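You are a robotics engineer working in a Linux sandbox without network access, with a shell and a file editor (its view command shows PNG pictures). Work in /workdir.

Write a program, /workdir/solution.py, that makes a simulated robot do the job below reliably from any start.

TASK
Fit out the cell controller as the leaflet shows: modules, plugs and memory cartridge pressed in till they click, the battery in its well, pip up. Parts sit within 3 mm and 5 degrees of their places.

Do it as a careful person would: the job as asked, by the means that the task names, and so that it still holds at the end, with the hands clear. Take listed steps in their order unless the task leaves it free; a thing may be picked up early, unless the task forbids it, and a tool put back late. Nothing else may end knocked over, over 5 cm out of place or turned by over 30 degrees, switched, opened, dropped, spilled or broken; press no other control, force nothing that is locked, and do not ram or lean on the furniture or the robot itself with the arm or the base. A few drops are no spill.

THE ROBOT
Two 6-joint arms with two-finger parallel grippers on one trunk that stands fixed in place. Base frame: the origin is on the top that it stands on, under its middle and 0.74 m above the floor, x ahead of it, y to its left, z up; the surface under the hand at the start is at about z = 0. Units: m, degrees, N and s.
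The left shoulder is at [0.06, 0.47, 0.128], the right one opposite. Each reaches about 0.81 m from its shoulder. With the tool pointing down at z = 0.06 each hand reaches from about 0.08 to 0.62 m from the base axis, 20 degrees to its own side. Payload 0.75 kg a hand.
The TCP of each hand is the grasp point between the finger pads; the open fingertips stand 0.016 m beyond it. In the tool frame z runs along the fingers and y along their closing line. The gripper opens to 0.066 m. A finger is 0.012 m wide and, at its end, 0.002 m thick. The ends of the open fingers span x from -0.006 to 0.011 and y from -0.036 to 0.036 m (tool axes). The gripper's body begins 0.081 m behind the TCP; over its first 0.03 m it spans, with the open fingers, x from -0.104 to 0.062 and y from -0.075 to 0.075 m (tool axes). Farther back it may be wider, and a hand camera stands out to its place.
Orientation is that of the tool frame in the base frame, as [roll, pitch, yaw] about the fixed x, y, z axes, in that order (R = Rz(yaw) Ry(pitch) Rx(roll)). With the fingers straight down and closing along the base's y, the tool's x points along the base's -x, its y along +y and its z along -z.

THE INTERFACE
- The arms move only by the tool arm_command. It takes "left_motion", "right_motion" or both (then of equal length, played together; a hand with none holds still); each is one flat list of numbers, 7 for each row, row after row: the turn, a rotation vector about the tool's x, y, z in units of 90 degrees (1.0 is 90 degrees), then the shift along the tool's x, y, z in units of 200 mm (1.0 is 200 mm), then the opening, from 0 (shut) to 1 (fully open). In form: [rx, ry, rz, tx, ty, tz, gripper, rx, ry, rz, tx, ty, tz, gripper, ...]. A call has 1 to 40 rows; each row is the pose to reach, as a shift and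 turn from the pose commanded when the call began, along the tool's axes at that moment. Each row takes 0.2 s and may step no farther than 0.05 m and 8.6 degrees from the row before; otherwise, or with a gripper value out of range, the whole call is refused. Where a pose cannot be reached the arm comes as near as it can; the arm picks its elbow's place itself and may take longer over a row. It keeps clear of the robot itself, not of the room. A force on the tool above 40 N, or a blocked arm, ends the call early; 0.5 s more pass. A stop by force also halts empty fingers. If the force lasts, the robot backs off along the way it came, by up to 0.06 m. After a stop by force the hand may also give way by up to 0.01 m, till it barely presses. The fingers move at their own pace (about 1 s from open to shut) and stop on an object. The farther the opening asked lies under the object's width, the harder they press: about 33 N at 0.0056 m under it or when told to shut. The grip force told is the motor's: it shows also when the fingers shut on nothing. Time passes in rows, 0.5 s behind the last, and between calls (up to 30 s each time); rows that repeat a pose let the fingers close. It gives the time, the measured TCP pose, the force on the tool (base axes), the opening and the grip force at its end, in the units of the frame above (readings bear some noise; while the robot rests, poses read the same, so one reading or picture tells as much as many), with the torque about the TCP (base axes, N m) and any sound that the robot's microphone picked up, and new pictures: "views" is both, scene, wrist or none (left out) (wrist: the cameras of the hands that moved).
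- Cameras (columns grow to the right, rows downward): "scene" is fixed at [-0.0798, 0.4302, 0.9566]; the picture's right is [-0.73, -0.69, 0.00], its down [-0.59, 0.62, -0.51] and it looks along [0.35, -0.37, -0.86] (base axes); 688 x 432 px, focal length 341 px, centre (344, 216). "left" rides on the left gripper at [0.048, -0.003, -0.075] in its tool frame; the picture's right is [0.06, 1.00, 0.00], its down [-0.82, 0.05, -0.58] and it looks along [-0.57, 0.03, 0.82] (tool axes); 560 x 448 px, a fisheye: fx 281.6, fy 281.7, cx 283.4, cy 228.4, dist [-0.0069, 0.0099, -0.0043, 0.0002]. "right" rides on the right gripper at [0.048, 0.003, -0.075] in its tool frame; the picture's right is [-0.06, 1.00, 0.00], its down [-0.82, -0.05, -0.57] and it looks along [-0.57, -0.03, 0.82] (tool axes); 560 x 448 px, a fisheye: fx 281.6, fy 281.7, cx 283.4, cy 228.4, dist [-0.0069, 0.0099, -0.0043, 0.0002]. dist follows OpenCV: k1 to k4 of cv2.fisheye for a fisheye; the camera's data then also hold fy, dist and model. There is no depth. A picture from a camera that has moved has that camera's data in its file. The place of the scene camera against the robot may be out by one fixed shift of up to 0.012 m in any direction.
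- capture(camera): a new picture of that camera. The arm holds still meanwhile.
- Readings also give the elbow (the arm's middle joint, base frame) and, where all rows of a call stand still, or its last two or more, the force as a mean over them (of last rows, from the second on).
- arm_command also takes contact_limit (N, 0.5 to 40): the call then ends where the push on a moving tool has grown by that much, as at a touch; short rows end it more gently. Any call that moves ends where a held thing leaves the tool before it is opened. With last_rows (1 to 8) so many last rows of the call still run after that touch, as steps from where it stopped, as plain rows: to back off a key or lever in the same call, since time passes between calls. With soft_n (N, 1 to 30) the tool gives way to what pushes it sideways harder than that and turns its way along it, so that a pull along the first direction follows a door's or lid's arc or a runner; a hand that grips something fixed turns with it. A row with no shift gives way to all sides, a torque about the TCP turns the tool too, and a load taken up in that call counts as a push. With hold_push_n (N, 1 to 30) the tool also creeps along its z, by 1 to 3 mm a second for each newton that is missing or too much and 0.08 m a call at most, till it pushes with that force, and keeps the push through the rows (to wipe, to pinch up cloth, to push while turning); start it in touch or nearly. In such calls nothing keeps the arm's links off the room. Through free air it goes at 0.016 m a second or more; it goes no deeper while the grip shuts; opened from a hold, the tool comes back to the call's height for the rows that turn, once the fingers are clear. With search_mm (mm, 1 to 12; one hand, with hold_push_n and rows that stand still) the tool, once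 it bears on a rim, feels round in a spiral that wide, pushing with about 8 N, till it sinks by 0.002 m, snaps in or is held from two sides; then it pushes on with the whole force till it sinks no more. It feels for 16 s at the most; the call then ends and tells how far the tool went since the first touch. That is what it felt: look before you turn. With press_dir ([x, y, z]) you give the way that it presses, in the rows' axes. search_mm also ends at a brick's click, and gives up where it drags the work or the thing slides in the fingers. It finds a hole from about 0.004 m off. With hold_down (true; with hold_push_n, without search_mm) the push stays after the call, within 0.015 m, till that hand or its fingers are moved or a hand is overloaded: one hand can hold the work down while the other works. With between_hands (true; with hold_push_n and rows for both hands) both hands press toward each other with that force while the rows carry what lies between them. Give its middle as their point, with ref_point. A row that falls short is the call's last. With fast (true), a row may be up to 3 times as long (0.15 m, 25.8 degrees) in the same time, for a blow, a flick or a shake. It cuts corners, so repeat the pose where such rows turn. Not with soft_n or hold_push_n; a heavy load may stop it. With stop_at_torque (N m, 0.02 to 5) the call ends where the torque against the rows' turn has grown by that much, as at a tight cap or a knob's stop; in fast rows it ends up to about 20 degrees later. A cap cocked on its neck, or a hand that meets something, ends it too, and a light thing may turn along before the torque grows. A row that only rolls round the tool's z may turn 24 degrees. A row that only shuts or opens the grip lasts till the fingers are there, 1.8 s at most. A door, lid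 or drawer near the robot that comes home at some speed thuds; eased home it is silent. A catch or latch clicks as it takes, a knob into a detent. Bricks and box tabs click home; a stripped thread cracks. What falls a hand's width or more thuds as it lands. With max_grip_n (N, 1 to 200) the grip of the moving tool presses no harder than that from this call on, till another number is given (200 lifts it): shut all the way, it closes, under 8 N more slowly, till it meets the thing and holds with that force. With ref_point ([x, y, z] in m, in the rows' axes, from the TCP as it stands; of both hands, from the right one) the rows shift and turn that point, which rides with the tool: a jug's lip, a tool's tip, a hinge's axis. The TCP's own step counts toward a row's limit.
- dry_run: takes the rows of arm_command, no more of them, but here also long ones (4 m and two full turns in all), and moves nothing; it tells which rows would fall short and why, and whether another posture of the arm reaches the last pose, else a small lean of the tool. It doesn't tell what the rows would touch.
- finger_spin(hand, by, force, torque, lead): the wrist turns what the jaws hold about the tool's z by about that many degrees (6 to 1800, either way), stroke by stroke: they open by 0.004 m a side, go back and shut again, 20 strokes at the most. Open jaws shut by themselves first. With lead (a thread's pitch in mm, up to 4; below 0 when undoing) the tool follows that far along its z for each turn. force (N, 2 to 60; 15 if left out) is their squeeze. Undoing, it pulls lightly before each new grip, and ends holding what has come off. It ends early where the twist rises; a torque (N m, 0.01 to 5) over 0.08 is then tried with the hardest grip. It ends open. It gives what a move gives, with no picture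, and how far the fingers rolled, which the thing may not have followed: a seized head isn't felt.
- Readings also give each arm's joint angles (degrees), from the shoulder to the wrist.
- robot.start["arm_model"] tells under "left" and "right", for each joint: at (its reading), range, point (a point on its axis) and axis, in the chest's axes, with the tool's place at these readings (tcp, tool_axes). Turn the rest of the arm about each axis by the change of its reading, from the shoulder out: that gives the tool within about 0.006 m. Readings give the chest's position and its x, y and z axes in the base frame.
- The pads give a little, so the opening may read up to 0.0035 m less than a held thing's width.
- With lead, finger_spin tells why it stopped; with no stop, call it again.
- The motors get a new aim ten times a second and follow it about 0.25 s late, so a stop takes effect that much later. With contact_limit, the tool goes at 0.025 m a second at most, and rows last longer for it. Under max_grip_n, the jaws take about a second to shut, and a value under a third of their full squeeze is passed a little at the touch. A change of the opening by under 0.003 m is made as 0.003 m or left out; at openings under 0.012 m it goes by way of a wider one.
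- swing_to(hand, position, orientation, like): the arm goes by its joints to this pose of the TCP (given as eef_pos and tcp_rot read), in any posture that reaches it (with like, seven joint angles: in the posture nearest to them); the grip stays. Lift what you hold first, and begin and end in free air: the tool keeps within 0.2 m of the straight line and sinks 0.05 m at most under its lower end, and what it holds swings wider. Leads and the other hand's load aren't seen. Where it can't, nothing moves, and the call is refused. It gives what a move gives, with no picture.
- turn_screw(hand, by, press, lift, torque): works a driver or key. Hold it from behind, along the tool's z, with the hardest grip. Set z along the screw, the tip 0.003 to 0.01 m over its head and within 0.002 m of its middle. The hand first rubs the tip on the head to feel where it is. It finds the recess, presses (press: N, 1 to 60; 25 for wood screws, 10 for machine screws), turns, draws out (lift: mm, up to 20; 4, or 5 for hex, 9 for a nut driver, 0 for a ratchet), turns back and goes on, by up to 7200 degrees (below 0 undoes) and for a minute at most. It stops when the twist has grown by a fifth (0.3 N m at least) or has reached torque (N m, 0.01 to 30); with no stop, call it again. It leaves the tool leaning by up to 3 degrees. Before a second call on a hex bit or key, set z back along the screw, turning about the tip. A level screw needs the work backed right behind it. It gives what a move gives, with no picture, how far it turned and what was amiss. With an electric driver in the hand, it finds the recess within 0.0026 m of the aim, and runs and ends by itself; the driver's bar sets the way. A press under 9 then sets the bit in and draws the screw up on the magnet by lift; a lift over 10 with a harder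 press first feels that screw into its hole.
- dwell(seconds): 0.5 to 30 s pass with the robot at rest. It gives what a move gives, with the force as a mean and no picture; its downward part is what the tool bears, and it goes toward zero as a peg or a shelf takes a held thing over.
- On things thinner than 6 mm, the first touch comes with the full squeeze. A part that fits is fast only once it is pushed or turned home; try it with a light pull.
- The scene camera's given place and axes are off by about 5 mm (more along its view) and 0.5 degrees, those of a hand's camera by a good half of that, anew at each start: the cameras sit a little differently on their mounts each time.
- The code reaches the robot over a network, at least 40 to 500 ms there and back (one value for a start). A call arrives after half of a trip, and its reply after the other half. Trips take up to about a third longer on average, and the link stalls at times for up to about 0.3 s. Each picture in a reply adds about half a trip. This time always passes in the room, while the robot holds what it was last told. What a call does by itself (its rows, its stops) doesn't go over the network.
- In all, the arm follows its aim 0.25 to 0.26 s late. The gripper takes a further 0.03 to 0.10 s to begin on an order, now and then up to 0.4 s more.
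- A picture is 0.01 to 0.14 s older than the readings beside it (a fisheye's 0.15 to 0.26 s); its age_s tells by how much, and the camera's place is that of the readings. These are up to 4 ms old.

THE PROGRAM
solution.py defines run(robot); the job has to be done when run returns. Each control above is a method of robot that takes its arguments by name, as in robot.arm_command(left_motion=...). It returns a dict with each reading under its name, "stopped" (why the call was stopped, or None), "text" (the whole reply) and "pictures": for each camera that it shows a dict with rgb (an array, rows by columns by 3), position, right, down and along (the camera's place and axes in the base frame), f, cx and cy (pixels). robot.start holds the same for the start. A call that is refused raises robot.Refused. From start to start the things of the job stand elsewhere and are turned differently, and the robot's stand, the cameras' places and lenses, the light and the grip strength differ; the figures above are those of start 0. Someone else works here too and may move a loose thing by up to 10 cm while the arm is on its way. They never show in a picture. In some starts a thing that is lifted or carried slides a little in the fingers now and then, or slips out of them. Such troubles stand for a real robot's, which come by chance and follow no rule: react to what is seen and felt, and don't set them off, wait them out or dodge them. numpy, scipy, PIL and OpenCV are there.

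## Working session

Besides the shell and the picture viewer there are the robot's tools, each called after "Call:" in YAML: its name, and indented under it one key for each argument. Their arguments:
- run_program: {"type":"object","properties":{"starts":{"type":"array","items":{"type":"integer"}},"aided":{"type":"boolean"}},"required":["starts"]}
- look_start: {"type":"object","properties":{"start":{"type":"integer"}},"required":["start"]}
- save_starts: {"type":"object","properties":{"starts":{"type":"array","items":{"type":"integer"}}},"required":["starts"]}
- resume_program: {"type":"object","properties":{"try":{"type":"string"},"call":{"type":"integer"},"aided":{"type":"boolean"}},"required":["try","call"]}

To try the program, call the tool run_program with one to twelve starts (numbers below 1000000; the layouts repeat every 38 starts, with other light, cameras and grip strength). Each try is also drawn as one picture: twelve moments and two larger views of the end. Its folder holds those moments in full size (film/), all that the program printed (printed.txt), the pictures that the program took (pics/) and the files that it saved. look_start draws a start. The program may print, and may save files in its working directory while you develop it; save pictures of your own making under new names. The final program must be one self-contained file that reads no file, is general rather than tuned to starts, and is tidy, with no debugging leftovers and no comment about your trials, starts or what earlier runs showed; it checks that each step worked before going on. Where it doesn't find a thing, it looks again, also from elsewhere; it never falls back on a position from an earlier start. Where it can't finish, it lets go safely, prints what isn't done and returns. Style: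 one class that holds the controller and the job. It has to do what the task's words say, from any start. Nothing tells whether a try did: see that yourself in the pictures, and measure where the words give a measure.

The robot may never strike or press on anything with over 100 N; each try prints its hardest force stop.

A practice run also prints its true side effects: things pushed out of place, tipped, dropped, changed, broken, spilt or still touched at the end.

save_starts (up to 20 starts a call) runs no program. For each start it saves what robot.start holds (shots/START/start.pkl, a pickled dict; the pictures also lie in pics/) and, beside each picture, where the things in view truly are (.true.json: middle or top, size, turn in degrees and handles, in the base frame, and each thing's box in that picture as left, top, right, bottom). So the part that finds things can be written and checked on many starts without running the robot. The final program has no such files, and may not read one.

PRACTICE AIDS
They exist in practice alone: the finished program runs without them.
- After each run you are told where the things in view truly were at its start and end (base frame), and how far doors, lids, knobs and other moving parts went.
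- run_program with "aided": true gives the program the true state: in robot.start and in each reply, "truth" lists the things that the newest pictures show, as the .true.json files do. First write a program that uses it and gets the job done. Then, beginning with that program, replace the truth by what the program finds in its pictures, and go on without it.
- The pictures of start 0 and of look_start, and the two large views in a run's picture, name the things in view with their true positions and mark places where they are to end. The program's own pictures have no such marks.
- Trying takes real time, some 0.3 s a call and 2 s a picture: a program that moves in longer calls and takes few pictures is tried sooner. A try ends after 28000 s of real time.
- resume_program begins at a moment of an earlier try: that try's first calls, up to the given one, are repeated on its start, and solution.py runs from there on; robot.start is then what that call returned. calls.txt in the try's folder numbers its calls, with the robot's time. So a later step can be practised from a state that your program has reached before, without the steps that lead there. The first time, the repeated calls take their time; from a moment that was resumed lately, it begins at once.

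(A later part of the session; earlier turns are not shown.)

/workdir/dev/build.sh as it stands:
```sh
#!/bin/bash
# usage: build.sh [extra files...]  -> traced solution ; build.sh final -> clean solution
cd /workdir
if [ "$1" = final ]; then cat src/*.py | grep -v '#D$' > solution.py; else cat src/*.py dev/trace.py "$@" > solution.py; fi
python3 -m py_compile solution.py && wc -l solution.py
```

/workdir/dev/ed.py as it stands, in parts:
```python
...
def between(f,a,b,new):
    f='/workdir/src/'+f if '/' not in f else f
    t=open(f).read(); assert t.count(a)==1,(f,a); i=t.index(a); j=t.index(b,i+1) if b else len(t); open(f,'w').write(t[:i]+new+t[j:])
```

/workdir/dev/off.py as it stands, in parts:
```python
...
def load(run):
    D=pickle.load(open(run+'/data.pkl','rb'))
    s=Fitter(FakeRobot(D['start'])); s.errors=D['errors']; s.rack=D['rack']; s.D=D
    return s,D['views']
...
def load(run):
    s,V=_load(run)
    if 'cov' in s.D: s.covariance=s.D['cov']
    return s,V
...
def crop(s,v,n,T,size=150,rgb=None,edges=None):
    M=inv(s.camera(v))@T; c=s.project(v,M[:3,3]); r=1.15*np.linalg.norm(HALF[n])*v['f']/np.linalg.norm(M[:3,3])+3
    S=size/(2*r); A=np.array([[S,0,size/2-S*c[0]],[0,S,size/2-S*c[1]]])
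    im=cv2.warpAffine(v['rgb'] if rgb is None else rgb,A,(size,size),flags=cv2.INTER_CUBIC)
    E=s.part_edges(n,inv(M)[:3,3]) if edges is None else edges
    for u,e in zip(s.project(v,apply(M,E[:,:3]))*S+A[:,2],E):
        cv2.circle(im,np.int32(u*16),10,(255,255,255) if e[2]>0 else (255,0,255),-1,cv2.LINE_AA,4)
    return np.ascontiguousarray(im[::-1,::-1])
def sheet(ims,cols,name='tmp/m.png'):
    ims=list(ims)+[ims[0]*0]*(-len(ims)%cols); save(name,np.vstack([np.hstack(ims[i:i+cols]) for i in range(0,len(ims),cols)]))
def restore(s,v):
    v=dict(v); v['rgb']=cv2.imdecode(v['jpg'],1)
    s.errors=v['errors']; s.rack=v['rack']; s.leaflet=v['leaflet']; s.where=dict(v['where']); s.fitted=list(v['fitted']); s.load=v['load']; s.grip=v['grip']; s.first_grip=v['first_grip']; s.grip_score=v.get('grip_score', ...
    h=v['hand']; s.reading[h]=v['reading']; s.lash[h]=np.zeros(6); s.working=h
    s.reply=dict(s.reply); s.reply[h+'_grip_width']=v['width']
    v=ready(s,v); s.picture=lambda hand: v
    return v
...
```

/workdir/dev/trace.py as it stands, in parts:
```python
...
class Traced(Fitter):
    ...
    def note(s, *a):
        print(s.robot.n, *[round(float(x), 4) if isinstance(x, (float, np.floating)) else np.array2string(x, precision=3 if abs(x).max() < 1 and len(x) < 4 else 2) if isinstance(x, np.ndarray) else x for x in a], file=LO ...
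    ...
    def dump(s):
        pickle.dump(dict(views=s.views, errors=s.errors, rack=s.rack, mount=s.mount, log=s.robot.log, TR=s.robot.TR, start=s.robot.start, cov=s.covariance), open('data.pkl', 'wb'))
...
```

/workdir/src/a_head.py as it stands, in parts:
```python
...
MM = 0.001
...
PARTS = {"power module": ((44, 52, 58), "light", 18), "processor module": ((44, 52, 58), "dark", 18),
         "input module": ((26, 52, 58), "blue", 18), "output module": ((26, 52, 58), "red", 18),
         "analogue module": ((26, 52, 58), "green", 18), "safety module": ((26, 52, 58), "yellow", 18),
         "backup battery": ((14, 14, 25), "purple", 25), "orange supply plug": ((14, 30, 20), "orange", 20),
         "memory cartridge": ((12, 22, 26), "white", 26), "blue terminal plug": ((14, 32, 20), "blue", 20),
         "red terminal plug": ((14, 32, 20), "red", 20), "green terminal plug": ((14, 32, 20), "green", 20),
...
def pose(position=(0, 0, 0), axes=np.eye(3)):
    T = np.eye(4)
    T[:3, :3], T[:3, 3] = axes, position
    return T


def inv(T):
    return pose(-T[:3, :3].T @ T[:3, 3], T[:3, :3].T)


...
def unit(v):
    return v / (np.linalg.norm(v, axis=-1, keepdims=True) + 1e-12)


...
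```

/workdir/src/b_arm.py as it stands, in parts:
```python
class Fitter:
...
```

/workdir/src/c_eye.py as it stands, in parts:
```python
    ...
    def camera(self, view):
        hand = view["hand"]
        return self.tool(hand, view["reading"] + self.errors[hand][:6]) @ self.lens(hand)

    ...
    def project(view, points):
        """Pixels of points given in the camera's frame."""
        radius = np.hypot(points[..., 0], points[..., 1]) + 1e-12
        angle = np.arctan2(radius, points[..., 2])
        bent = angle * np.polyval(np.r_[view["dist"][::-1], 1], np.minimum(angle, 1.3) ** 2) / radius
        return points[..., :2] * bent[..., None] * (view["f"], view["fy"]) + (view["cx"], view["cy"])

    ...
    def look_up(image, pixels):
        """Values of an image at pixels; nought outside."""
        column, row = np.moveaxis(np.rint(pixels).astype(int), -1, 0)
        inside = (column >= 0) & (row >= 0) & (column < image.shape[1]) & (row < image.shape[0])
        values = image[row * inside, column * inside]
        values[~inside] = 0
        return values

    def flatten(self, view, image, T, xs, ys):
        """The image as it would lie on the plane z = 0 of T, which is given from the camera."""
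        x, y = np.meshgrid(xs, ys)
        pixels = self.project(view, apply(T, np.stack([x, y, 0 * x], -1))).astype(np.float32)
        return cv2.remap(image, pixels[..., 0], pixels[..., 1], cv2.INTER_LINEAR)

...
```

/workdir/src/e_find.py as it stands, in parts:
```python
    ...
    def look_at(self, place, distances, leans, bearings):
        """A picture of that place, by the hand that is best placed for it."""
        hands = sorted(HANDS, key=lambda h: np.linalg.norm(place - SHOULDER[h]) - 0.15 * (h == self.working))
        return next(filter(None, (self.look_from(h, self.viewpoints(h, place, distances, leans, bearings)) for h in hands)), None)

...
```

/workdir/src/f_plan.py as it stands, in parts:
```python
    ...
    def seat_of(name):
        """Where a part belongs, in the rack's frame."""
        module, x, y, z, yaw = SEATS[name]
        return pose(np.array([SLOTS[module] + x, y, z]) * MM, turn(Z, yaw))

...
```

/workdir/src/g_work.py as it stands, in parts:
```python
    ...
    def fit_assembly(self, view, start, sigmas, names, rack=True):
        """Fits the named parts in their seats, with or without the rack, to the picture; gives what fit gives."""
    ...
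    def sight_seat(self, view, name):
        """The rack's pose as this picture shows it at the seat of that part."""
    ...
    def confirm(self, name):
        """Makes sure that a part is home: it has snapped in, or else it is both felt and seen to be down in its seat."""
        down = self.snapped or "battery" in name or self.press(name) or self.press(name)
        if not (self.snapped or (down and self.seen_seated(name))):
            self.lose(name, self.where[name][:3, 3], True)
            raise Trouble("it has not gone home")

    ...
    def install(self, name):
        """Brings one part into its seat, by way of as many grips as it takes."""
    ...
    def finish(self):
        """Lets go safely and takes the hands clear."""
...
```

```bash
cd /workdir; grep -h " sits \|Error" runs/041_start310/log.txt | cut -c1-75; cat > dev/z2.py <<'E'
exec(open('/workdir/dev/off.py').read())
name='backup battery'; ims=[]
for run,step in(('runs/041_start310',2),('runs/040_start1006',3),('runs/040_start243',2),('runs/040_start311',2)):
    s,V=load(run); k=0
    W=[v for v in V if v['tag'] in('look_from','body') and name in v['where'] and not v['load'] and np.linalg.norm((v['where'][name]-v['rack']@s.seat_of(name))[:3,3])<1e-3][::step][:8]
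    for v in W:
        w=restore(s,v); seat=s.sight_seat(w,name)@s.seat_of(name)
        ims.append(crop(s,w,name,seat,150,rgb=np.uint8(np.clip(w['smooth']*1.5,0,255))))
    ims+=[ims[0]*0]*(-len(ims)%8)
sheet(ims,8)
E
export OMP_NUM_THREADS=1 OPENBLAS_NUM_THREADS=1; python3 dev/z2.py
```

```text
570 sits 0.40 [ 0.668 -0.06   0.18 ] tilt 3.6 match 0.16 err [ 1.6 -2.3  1.
573 sits 0.34 [-0.26   0.278  0.111] tilt 2.1 match 0.23 err [ 3.3 -1.9 -1.
575 sits 0.51 [ 0.22  1.13 -0.36] tilt 3.4 match 0.25 err [ 3.8 -0.8 -2.2] 
577 sits 0.54 [-0.29  1.7   0.47] tilt 1.1 match 0.24 err [ 3.9 -0.9 -1.5] 
579 sits 0.42 [-0.42 -0.41 -1.08] tilt 1.8 match 0.17 err [ 4.6 -2.8 -3. ] 
581 sits 0.51 [0.44 0.56 1.06] tilt 0.7 match 0.20 err [ 5.1 -2.3 -0.2] til
583 sits 0.40 [ 0.678  0.176 -0.63 ] tilt 1.6 match 0.20 err [ 4.7 -2.5 -2.
585 sits 0.37 [-0.597  0.397  0.592] tilt 0.6 match 0.19 err [ 3.4 -2.  -0.
587 sits 0.40 [-0.171  0.208  0.028] tilt 0.4 match 0.22 err [ 4.8 -2.7 -0.
589 sits 0.43 [ 0.008  0.291 -0.868] tilt 1.4 match 0.32 err [ 4.5 -2.  -3.
591 sits 0.39 [ 0.48  0.43 -1.71] tilt 3.0 match 0.27 err [ 4.6 -2.1 -3.5] 
593 sits 0.40 [-0.45 -1.21 -0.27] tilt 2.0 match 0.24 err [ 3.7 -4.  -1.5] 
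595 sits 0.44 [ 0.484 -0.449  0.479] tilt 1.2 match 0.25 err [ 5.4 -4.7 -1.
597 sits 0.41 [0.96 1.21 0.87] tilt 2.9 match 0.35 err [ 4.3 -1.2 -0.7] til
599 sits 0.30 [ 1.66 -0.09 -0.45] tilt 1.2 match 0.19 err [ 5.1 -3.  -1.7] 
601 sits 0.31 [ 1.68  0.84 -0.36] tilt 2.8 match 0.11 err [ 5.9 -1.9 -2.1] 
603 sits 0.39 [ 0.443 -0.889 -0.146] tilt 1.1 match 0.31 err [ 4.8 -3.4 -1.
605 sits 0.54 [ 0.844 -0.498  0.577] tilt 0.7 match 0.31 err [ 5.3 -3.3 -0.
607 sits 0.30 [ 1.14  0.18 -0.36] tilt 1.9 match 0.20 err [ 4.3 -2.4 -1.1] 
609 sits 0.45 [-0.58   0.266  0.543] tilt 4.2 match 0.15 err [ 3.7 -2.8 -0.
611 sits 0.46 [ 0.918 -0.423 -0.678] tilt 1.5 match 0.26 err [ 5.  -2.7 -2.
613 sits 0.54 [ 0.7   0.4  -1.08] tilt 1.4 match 0.39 err [ 4.7 -2.5 -3.1] 
615 sits 0.35 [ 0.354  0.446 -0.458] tilt 3.0 match 0.19 err [ 4.2 -2.7 -2.
617 sits 0.34 [0.08 1.11 0.04] tilt 2.3 match 0.16 err [ 4.3 -1.6 -1.8] til
619 sits 0.51 [ 0.755 -0.004  0.532] tilt 1.4 match 0.31 err [ 5.1 -2.8 -1.Traceback (most recent call last):
  File "/workdir/dev/z2.py", line 9, in <module>
    ims+=[ims[0]*0]*(-len(ims)%8)
          ~~~^^^
IndexError: list index out of range
```

View /workdir/tmp/m.png

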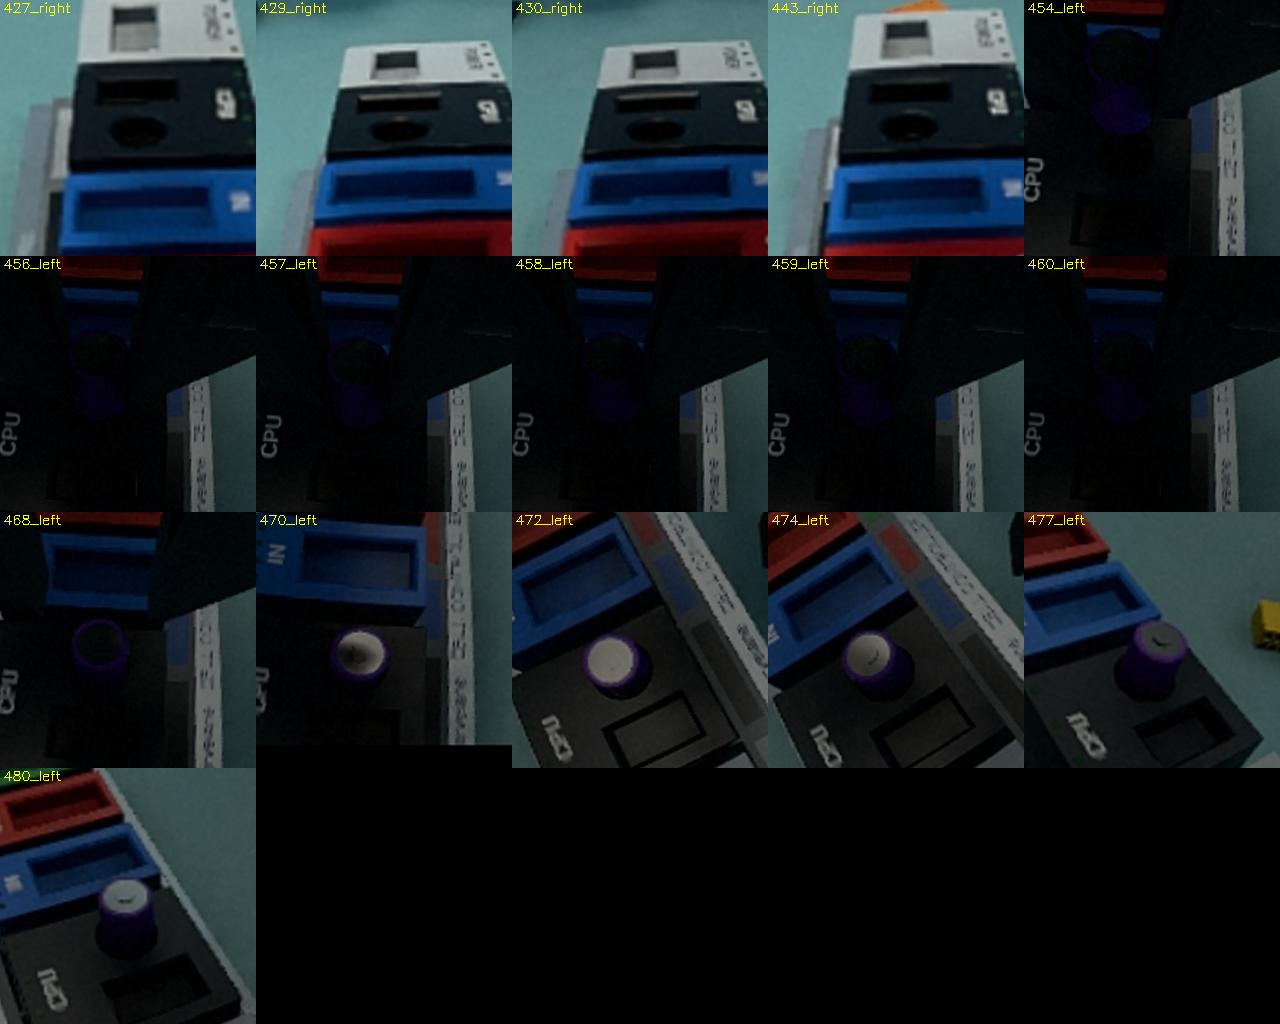

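```bash
cd /workdir; sed -i "s/ and not v\['load'\]//; s/w=restore(s,v); seat/w=restore(s,v); s.load=None; seat/" dev/z2.py; export OMP_NUM_THREADS=1 OPENBLAS_NUM_THREADS=1; python3 dev/z2.py && echo ok
```

```text
Traceback (most recent call last):
  File "/workdir/dev/z2.py", line 7, in <module>
    w=restore(s,v); s.load=None; seat=s.sight_seat(w,name)@s.seat_of(name)
                                      ~~~~~~~~~~~~^^^^^^^^
  File "<string>", line 1708, in sight_seat
Trouble: the picture does not show the rack
```

View /workdir/tmp/m.png

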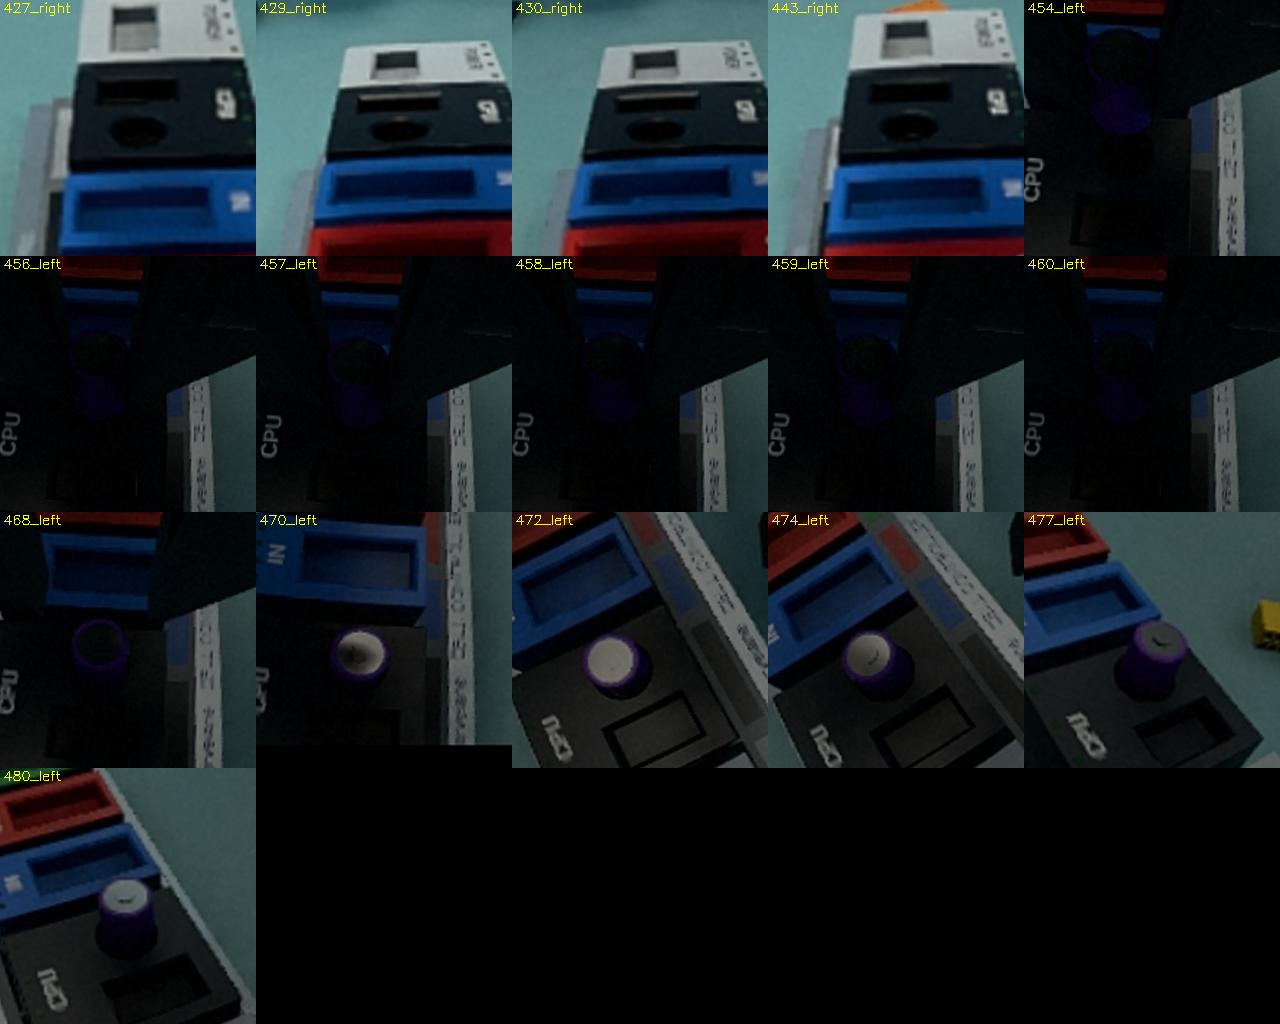

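```bash
cd /workdir; cat > dev/z2.py <<'E'
exec(open('/workdir/dev/off.py').read())
name='backup battery'; out=[]
for run in ['runs/041_start310']+sorted(glob.glob('runs/040*'))+sorted(glob.glob('runs/03[01]*')):
    s,V=load(run)
    ns=[int(l.split()[0]) for l in open(run+'/log.txt') if ' sits ' in l]
    for v in V:
        if v['n'] not in ns or name not in v['where'] or (run[5:8]!='041' and [n for n in PARTS if n not in v['fitted']][0]!=name): continue
        if any(o['run']==run and o['v']['n']==v['n'] for o in out): continue
        w=restore(s,v); s.load=None
        try: seat=s.sight_seat(w,name)@s.seat_of(name)
        except Trouble: continue
        out.append(dict(run=run,v={k:x for k,x in w.items() if k not in('jpg','rgb','colours','tint')},seat=seat,cam=s.camera(w),tilt=v['truth'][name]['tilt']))
pickle.dump(out,open('tmp/bat.pkl','wb')); print(len(out))
ims=[]
for key,step in(('041',3),('040_start1006',4),('040_start243',2),('040_start311',2)):
    for o in [o for o in out if key in o['run']][::step][:8]:
        s.camera=lambda v:o['cam']
        ims.append(crop(s,o['v'],name,o['seat'],150,rgb=np.uint8(np.clip(o['v']['smooth']*1.5,0,255))))
    ims+=[ims[0]*0]*(-len(ims)%8)
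sheet(ims,8,'tmp/m1.png')
E
export OMP_NUM_THREADS=1 OPENBLAS_NUM_THREADS=1; python3 dev/z2.py && echo ok
```

```text
165
ok
```

View /workdir/tmp/m1.png

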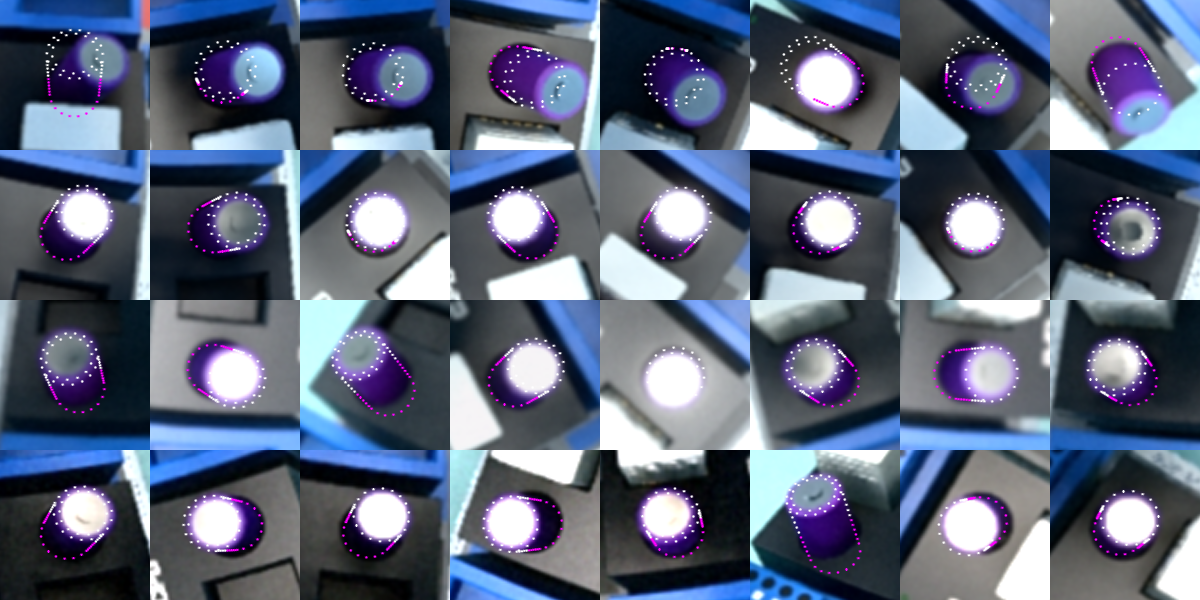

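```bash
cd /workdir; cat > dev/z3.py <<'E'
exec(open('/workdir/dev/off.py').read())
O=pickle.load(open('tmp/bat.pkl','rb')); s=Fitter.__new__(Fitter)
def cap(o,shift=(0,0,0)):
    top=inv(o['cam'])@o['seat']@pose(shift)@pose(0.0117*Z)
    steps=np.arange(-20,20.1,0.5)
    r,g,b=np.moveaxis(np.log(s.flatten(o['v'],o['v']['smooth'],top,steps*MM,steps*MM)+20),-1,0)
    radius=np.hypot(*np.meshgrid(steps,steps))[24:-24,24:-24]
    disc,ring=radius<4.8,abs(radius-6.7)<0.7
    k=np.float32(ring/ring.sum()-disc/disc.sum())
    a=cv2.matchTemplate(np.float32((r+b)/2-g),k,cv2.TM_CCORR); c=cv2.matchTemplate(np.float32(-g),k,cv2.TM_CCORR)
    m=a+W*c
    _,best,_,spot=cv2.minMaxLoc(m)
    eye=unit(inv(top)[:3,3])
    return best,a[spot[::-1]],c[spot[::-1]],*(np.array(spot)-24)/2,np.hypot(*(np.array(spot)-24)/2),np.degrees(np.arccos(eye[2]))
for W in(0,0.1,0.3):
    R=np.array([cap(o) for o in O]); t=np.array([o['tilt']>5 for o in O])
    print('W',W,'seated',(~t).sum()); print(np.percentile(R[~t],[0,3,50,97,100],axis=0)); print('tilted',t.sum()); print(np.percentile(R[t],[0,50,100],axis=0))
    A=np.array([cap(o,(0,0.022,0)) for o in O]); print('elsewhere',np.percentile(A[:,0],[50,90,100]))
E
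export OMP_NUM_THREADS=1 OPENBLAS_NUM_THREADS=1; python3 dev/z3.py
```

```text
W 0 seated 141
[[ 0.057  0.057  0.091 -3.    -6.     0.     1.902]
 [ 0.141  0.141  0.208 -2.4   -2.     0.5    6.476]
 [ 0.412  0.412  0.636 -1.    -0.5    1.118 19.733]
 [ 0.803  0.803  1.212  0.5    1.     2.54  35.243]
 [ 0.882  0.882  1.277  1.     1.5    6.185 46.821]]
tilted 24
[[ 0.274  0.274  0.345 -2.5   -7.     5.852  1.889]
 [ 0.443  0.443  0.7   -2.    -6.     6.325 14.33 ]
 [ 0.566  0.566  1.08  -1.5   -5.5    7.28  26.065]]
elsewhere [0.139 0.172 0.267]
W 0.1 seated 141
[[ 0.078  0.057  0.091 -3.    -6.     0.     1.902]
 [ 0.198  0.139  0.21  -2.5   -2.4    0.5    6.476]
 [ 0.508  0.412  0.648 -1.    -0.5    1.118 19.733]
 [ 0.833  0.802  1.212  0.5    1.     2.801 35.243]
 [ 0.906  0.882  1.277  1.     1.5    6.185 46.821]]
tilted 24
[[ 0.344  0.274  0.383 -2.5   -7.     5.852  1.889]
 [ 0.51   0.443  0.724 -2.    -6.     6.325 14.33 ]
 [ 0.646  0.566  1.08  -1.5   -5.5    7.28  26.065]]
elsewhere [0.148 0.186 0.275]
W 0.3 seated 141
[[ 0.124  0.054  0.091 -3.    -6.     0.     1.902]
 [ 0.304  0.138  0.211 -2.5   -2.5    0.5    6.476]
 [ 0.671  0.412  0.667 -1.     0.     1.414 19.733]
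 [ 0.913  0.802  1.212  0.5    1.5    3.016 35.243]
 [ 0.956  0.882  1.277  1.     2.     6.185 46.821]]
tilted 24
[[ 0.424  0.254  0.383 -2.5   -7.5    5.852  1.889]
 [ 0.642  0.443  0.743 -2.    -6.     6.325 14.33 ]
 [ 0.813  0.562  1.08  -1.5   -5.5    7.762 26.065]]
elsewhere [0.174 0.268 0.355]
```

```bash
cd /workdir; cat >> dev/z3.py <<'E'
W=0; R=np.array([cap(o) for o in O]); ok=~t&(R[:,0]>0.22)
E=np.array([inv(inv(o['cam'])@o['seat'])[:3,3]-0.0117*Z for o in O]); E=E[:,:2]/E[:,2:]
A=np.vstack([np.c_[np.ones(ok.sum()),np.zeros(ok.sum()),E[ok,0]],np.c_[np.zeros(ok.sum()),np.ones(ok.sum()),E[ok,1]]]); y=np.r_[R[ok,3],R[ok,4]]
p=np.linalg.lstsq(A,y,rcond=None)[0]; print('fit',p,(y-A@p).std(),ok.sum(),(~t).sum())
print('share <2.2,2.6,3',[(R[ok,5]<x).mean() for x in(2.2,2.6,3)])
import collections
G=collections.defaultdict(list)
for o,r,k in zip(O,R,ok):
    if k: G[o['run'][5:]].append(r[3:5])
print({k:tuple(np.round(np.mean(g,0),1).tolist()) for k,g in G.items()})
print([(o['run'][5:],o['v']['n'],np.round(r[[0,3,4,6]],2).tolist()) for o,r,k in zip(O,R,t) if not k and (r[0]<0.22 or r[5]>2.4)])
E
export OMP_NUM_THREADS=1 OPENBLAS_NUM_THREADS=1; python3 dev/z3.py | tail -4
```

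```text
fit [-0.454 -0.452  2.265] 0.6571806460260344 120 141
share <2.2,2.6,3 [np.float64(0.8833333333333333), np.float64(0.9916666666666667), np.float64(0.9916666666666667)]
{'041_start310': (-1.5, -6.0), '040_start1006': (-1.3, -0.1), '040_start243': (-0.3, -0.2), '040_start310': (-1.1, -0.2), '040_start311': (-0.4, -0.3), '030_start225': (-0.5, -1.0), '030_start226': (-0.8, 0.0), '030_start227': (-0.5, 0.0), '030_start228': (-0.5, -0.2), '030_start231': (-0.5, 0.0), '030_start234': (-0.5, -0.5), '030_start237': (-0.5, -0.2), '030_start240': (-1.0, -1.0), '030_start243': (0.0, -0.5), '030_start246': (-1.2, -1.0), '030_start249': (-1.5, -0.5), '030_start252': (-0.5, 0.0), '031_start187': (-0.5, -0.5), '031_start188': (-1.0, 0.5), '031_start191': (-1.5, -0.5), '031_start192': (-1.0, -0.5), '031_start193': (-1.0, -0.2), '031_start194': (-0.8, -0.5), '031_start195': (-1.2, -0.8), '031_start196': (-0.5, -0.5)}
[('041_start310', 570, [0.44, -1.5, -6.0, 28.89]), ('040_start1006', 346, [0.22, -0.5, -1.5, 8.76]), ('040_start1006', 445, [0.2, -0.5, -0.5, 4.86]), ('040_start1006', 501, [0.15, -2.0, -0.5, 21.47]), ('040_start1006', 503, [0.18, -2.0, -0.5, 23.23]), ('040_start1006', 575, [0.13, -1.5, 0.0, 19.09]), ('040_start1006', 634, [0.16, -0.5, -1.0, 6.68]), ('040_start1006', 638, [0.17, -1.0, -0.5, 4.51]), ('040_start1006', 697, [0.33, -2.5, 0.5, 28.02]), ('040_start1006', 699, [0.38, -1.5, -2.0, 18.36]), ('040_start1006', 877, [0.15, -1.5, 0.5, 9.82]), ('040_start1006', 879, [0.17, -2.0, -1.0, 12.56]), ('040_start1006', 881, [0.11, -1.0, -0.5, 7.51]), ('040_start1006', 884, [0.36, -2.5, -0.5, 41.24]), ('040_start1006', 940, [0.18, -0.5, -0.5, 8.88]), ('040_start243', 341, [0.27, -1.5, -2.0, 18.52]), ('040_start243', 456, [0.15, -1.0, 0.5, 10.87]), ('040_start243', 458, [0.2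, -3.0, -1.0, 19.05]), ('040_start243', 460, [0.3, -2.0, -1.5, 14.67]), ('040_start243', 462, [0.06, -1.0, -0.5, 1.9]), ('040_start243', 464, [0.2, -1.0, 1.0, 13.43]), ('040_start243', 516, [0.19, -1.0, -1.5, 11.39]), ('040_start243', 698, [0.09, -1.0, 0.0, 16.37]), ('040_start243', 700, [0.19, -1.0, -1.0, 14.49]), ('040_start310', 350, [0.29, -2.5, 0.0, 25.42]), ('040_start310', 356, [0.14, -0.5, -0.5, 6.86]), ('040_start310', 409, [0.39, -0.5, -2.5, 15.55]), ('040_start310', 464, [0.27, -2.5, 0.0, 19.44]), ('040_start310', 468, [0.36, -1.5, -2.0, 19.85]), ('040_start310', 575, [0.28, -1.5, -2.0, 16.74]), ('040_start311', 604, [0.21, -1.0, -2.0, 11.61]), ('040_start311', 606, [0.15, 0.0, -1.0, 7.66])]
```

```bash
cd /workdir; python3 - <<'E'
exec(open('/workdir/dev/ed.py').read())
between('g_work.py','    def sits(self','    def confirm(self','''    def cap_offset(self, view, T):
        """How far the battery's metal cap, in its purple rim, is from where it would be at T (given from the camera)."""
        steps, inner = np.arange(-20, 20.1, 0.5), slice(24, -24)
        flat = self.flatten(view, view["smooth"], T @ pose(0.0095 * Z), steps * MM, steps * MM)
        radius = np.hypot(*np.meshgrid(steps[inner], steps[inner]))
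        cap, rim = radius < 4.8, abs(radius - 6.7) < 0.7
        purple = np.log(flat + 20) @ np.float32([0.5, -1, 0.5])
        scores = cv2.matchTemplate(purple, np.float32(rim / rim.sum() - cap / cap.sum()), cv2.TM_CCORR)
        _, best, _, spot = cv2.minMaxLoc(scores)
        self.note("cap %.2f" % best, (np.array(spot) - inner.start) * 0.5)  #D
        return np.linalg.norm(np.array(spot) - inner.start) * 0.5 * MM if best > 0.17 else np.inf

    def sits(self, view, name):
        """Whether the picture shows the part in its seat."""
        start, seat = inv(self.camera(view)) @ self.sight_seat(view, name), self.seat_of(name)
        if "battery" in name:
            return self.cap_offset(view, start @ seat) < 0.0023
        seen, _, edges = self.fit_assembly(view, start, [1, 1, 1.5, 0.3, 0.3, 1], [name], False)
        self.note("sits %.2f" % edges, inv(start)[:3, :3] @ (seen @ seat - start @ seat)[:3, 3] / MM)  #D
        return edges > 0.5 and np.linalg.norm((seen @ seat - start @ seat)[:3, 3]) < 0.0022

    def seen_seated(self, name):
        """Whether the part is seen in its seat, and from two sides."""
        target, agreeing = (self.rack @ self.seat_of(name))[:3, 3], 0
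        for bearing in range(0, 800, 100):
            view = self.look_at(target, (0.13, 0.17), (18, 40), (bearing - 50, bearing + 50))
            agreeing += view is not None and self.sits(view, name)
            if agreeing == 2:
                return True
        return False

''')
E
cat > dev/z4.py <<'E'
exec(open('/workdir/dev/off.py').read())
import collections
R=collections.defaultdict(list); B='backup battery'
for run in ['runs/041_start310']+sorted(glob.glob('runs/040*')):
    s,V=load(run); ns=[int(l.split()[0]) for l in open(run+'/log.txt') if ' sits ' in l]
    for v in V:
        if v['n'] in ns and v['tag']=='look_from':
            w=restore(s,v); s.load=None; F=list(s.fitted)
            R[run[5:]].append(s.sits(w,B))
            for n in('processor module','input module','memory cartridge','orange supply plug','blue terminal plug'):
                if n in F and run[5:8]=='040': s.fitted=[o for o in F if o!=n]; R[n].append(s.sits(w,n))
        elif 'processor module' in v['fitted'] and B not in v['fitted'] and 'safety module' not in v['fitted']:
            w=restore(s,v); T=inv(s.camera(w))@s.rack@s.seat_of(B)
            if np.linalg.norm(T[:3,3])<0.22 and s.look_up(w['open'],s.project(w,T[None,:3,3]))[0]: R['empty'].append(s.cap_offset(w,T)<0.0023)
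for k,r in R.items(): print(k,len(r),round(np.mean(r),2),''.join(str(int(x)) for x in r)[:60])
E
export OMP_NUM_THREADS=1 OPENBLAS_NUM_THREADS=1; time python3 dev/z4.py
```

```text
041_start310 24 0.0 000000000000000000000000
empty 87 0.0 000000000000000000000000000000000000000000000000000000000000
040_start1006 40 0.82 1111111111011111011111010111111000111111
processor module 100 0.94 111111111111111111111111101111111111101111111111111111111111
input module 100 0.95 111111111111111111111111111111101111111111111011101111111111
memory cartridge 70 0.94 111111111111111111111111111111011111110011111110111111111111
orange supply plug 70 0.79 111111110101011001111101110111100101111011111111111011111010
blue terminal plug 25 0.92 1011111111111011111111111
040_start243 20 0.75 11011001011111110111
040_start310 25 0.96 1111011111111111111111111
040_start311 15 0.93 111111111111101
real	1m6.112s
user	1m5.659s
sys	0m0.352s
```

```bash
cd /workdir; cat > tmp/body.py <<'E'

def body(s):
    s.working = 'left'; s.load = None; s.fitted = list(PARTS)[:9]; s.opening['left'] = 0.44
    for n in s.fitted: s.where[n] = s.rack @ s.seat_of(n)
    s.install('backup battery'); s.finish()
E
python3 dev/mkres.py 040_start310 570 tmp/body.py
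```

```text
2025 solution.py
```

Call:
resume_program:
  try: "032_start310"
  call: 454
  aided: true

```text
start 310: the program ran to its end; ended at 1185 s after 69 calls; force stops 0; side effects: none; picture: runs/042_start310/film.png
truly, at the start (base frame, m): backup battery middle [0.152, 0.271, 0.013], turned 20.0 degrees; power module middle [0.221, 0.402, 0.022], turned -61.0 degrees; processor module middle [0.071, 0.286, 0.022], turned -12.0 degrees; input module middle [0.31, 0.434, 0.013], turned -75.0 degrees; output module middle [0.119, -0.28, 0.013], turned 67.0 degrees; analogue module middle [0.001, -0.128, 0.013], turned 157.0 degrees; safety module middle [0.265, 0.027, 0.013], turned 157.0 degrees; blue terminal plug middle [0.273, -0.142, 0.007], turned 117.0 degrees; red terminal plug middle [0.212, -0.231, 0.007], turned -65.0 degrees; green terminal plug middle [0.306, -0.212, 0.007], turned 19.0 degrees; yellow terminal plug middle [0.159, -0.137, 0.007], turned -140.0 degrees; orange supply plug middle [0.142, 0.34, 0.007], turned -138.0 degrees; memory cartridge middle [0.274, 0.205, 0.006], turned -8.0 degrees; leaflet middle [0.457, 0.168, 0.133], turned -95.0 degrees
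truly, at the end (base frame, m): backup battery middle [0.137, 0.107, 0.075], turned 7.0 degrees; power module middle [0.145, 0.166, 0.041], turned -90.0 degrees; processor module middle [0.145, 0.117, 0.041], turned -90.0 degrees; input module middle [0.145, 0.077, 0.041], turned -90.0 degrees; output module middle [0.145, 0.047, 0.041], turned -90.0 degrees; analogue module middle [0.145, 0.015, 0.041], turned -90.0 degrees; safety module middle [0.145, -0.016, 0.041], turned -90.0 degrees; blue terminal plug middle [0.273, -0.142, 0.007], turned 117.0 degrees; red terminal plug middle [0.212, -0.231, 0.007], turned -65.0 degrees; green terminal plug middle [0.306, -0.212, 0.007], turned 19.0 degrees; yellow terminal plug middle [0.159, -0.137, 0.007], turned -140.0 degrees; orange supply plug middle [0.137, 0.166, 0.072], turned -90.0 degrees; memory cartridge middle [0.137, 0.127, 0.076], turned -90.0 degrees; leaflet middle [0.457, 0.168, 0.133], turned -95.0 degrees
A step with the backup battery has not worked: it has not gone home.
```

```bash
cd /workdir && dev/build.sh final && python3 dev/lint.py; wc -l solution.py; grep -n -i -E "truth|note\(|#D|trial|start [0-9]|earlier run|pickle|open\(" solution.py | head -30; python3 -c "import ast;ast.parse(open('solution.py').read());print('ok')"
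```

```text
1922 solution.py
unused local label_rows {'score'}
1922 solution.py
ok
```

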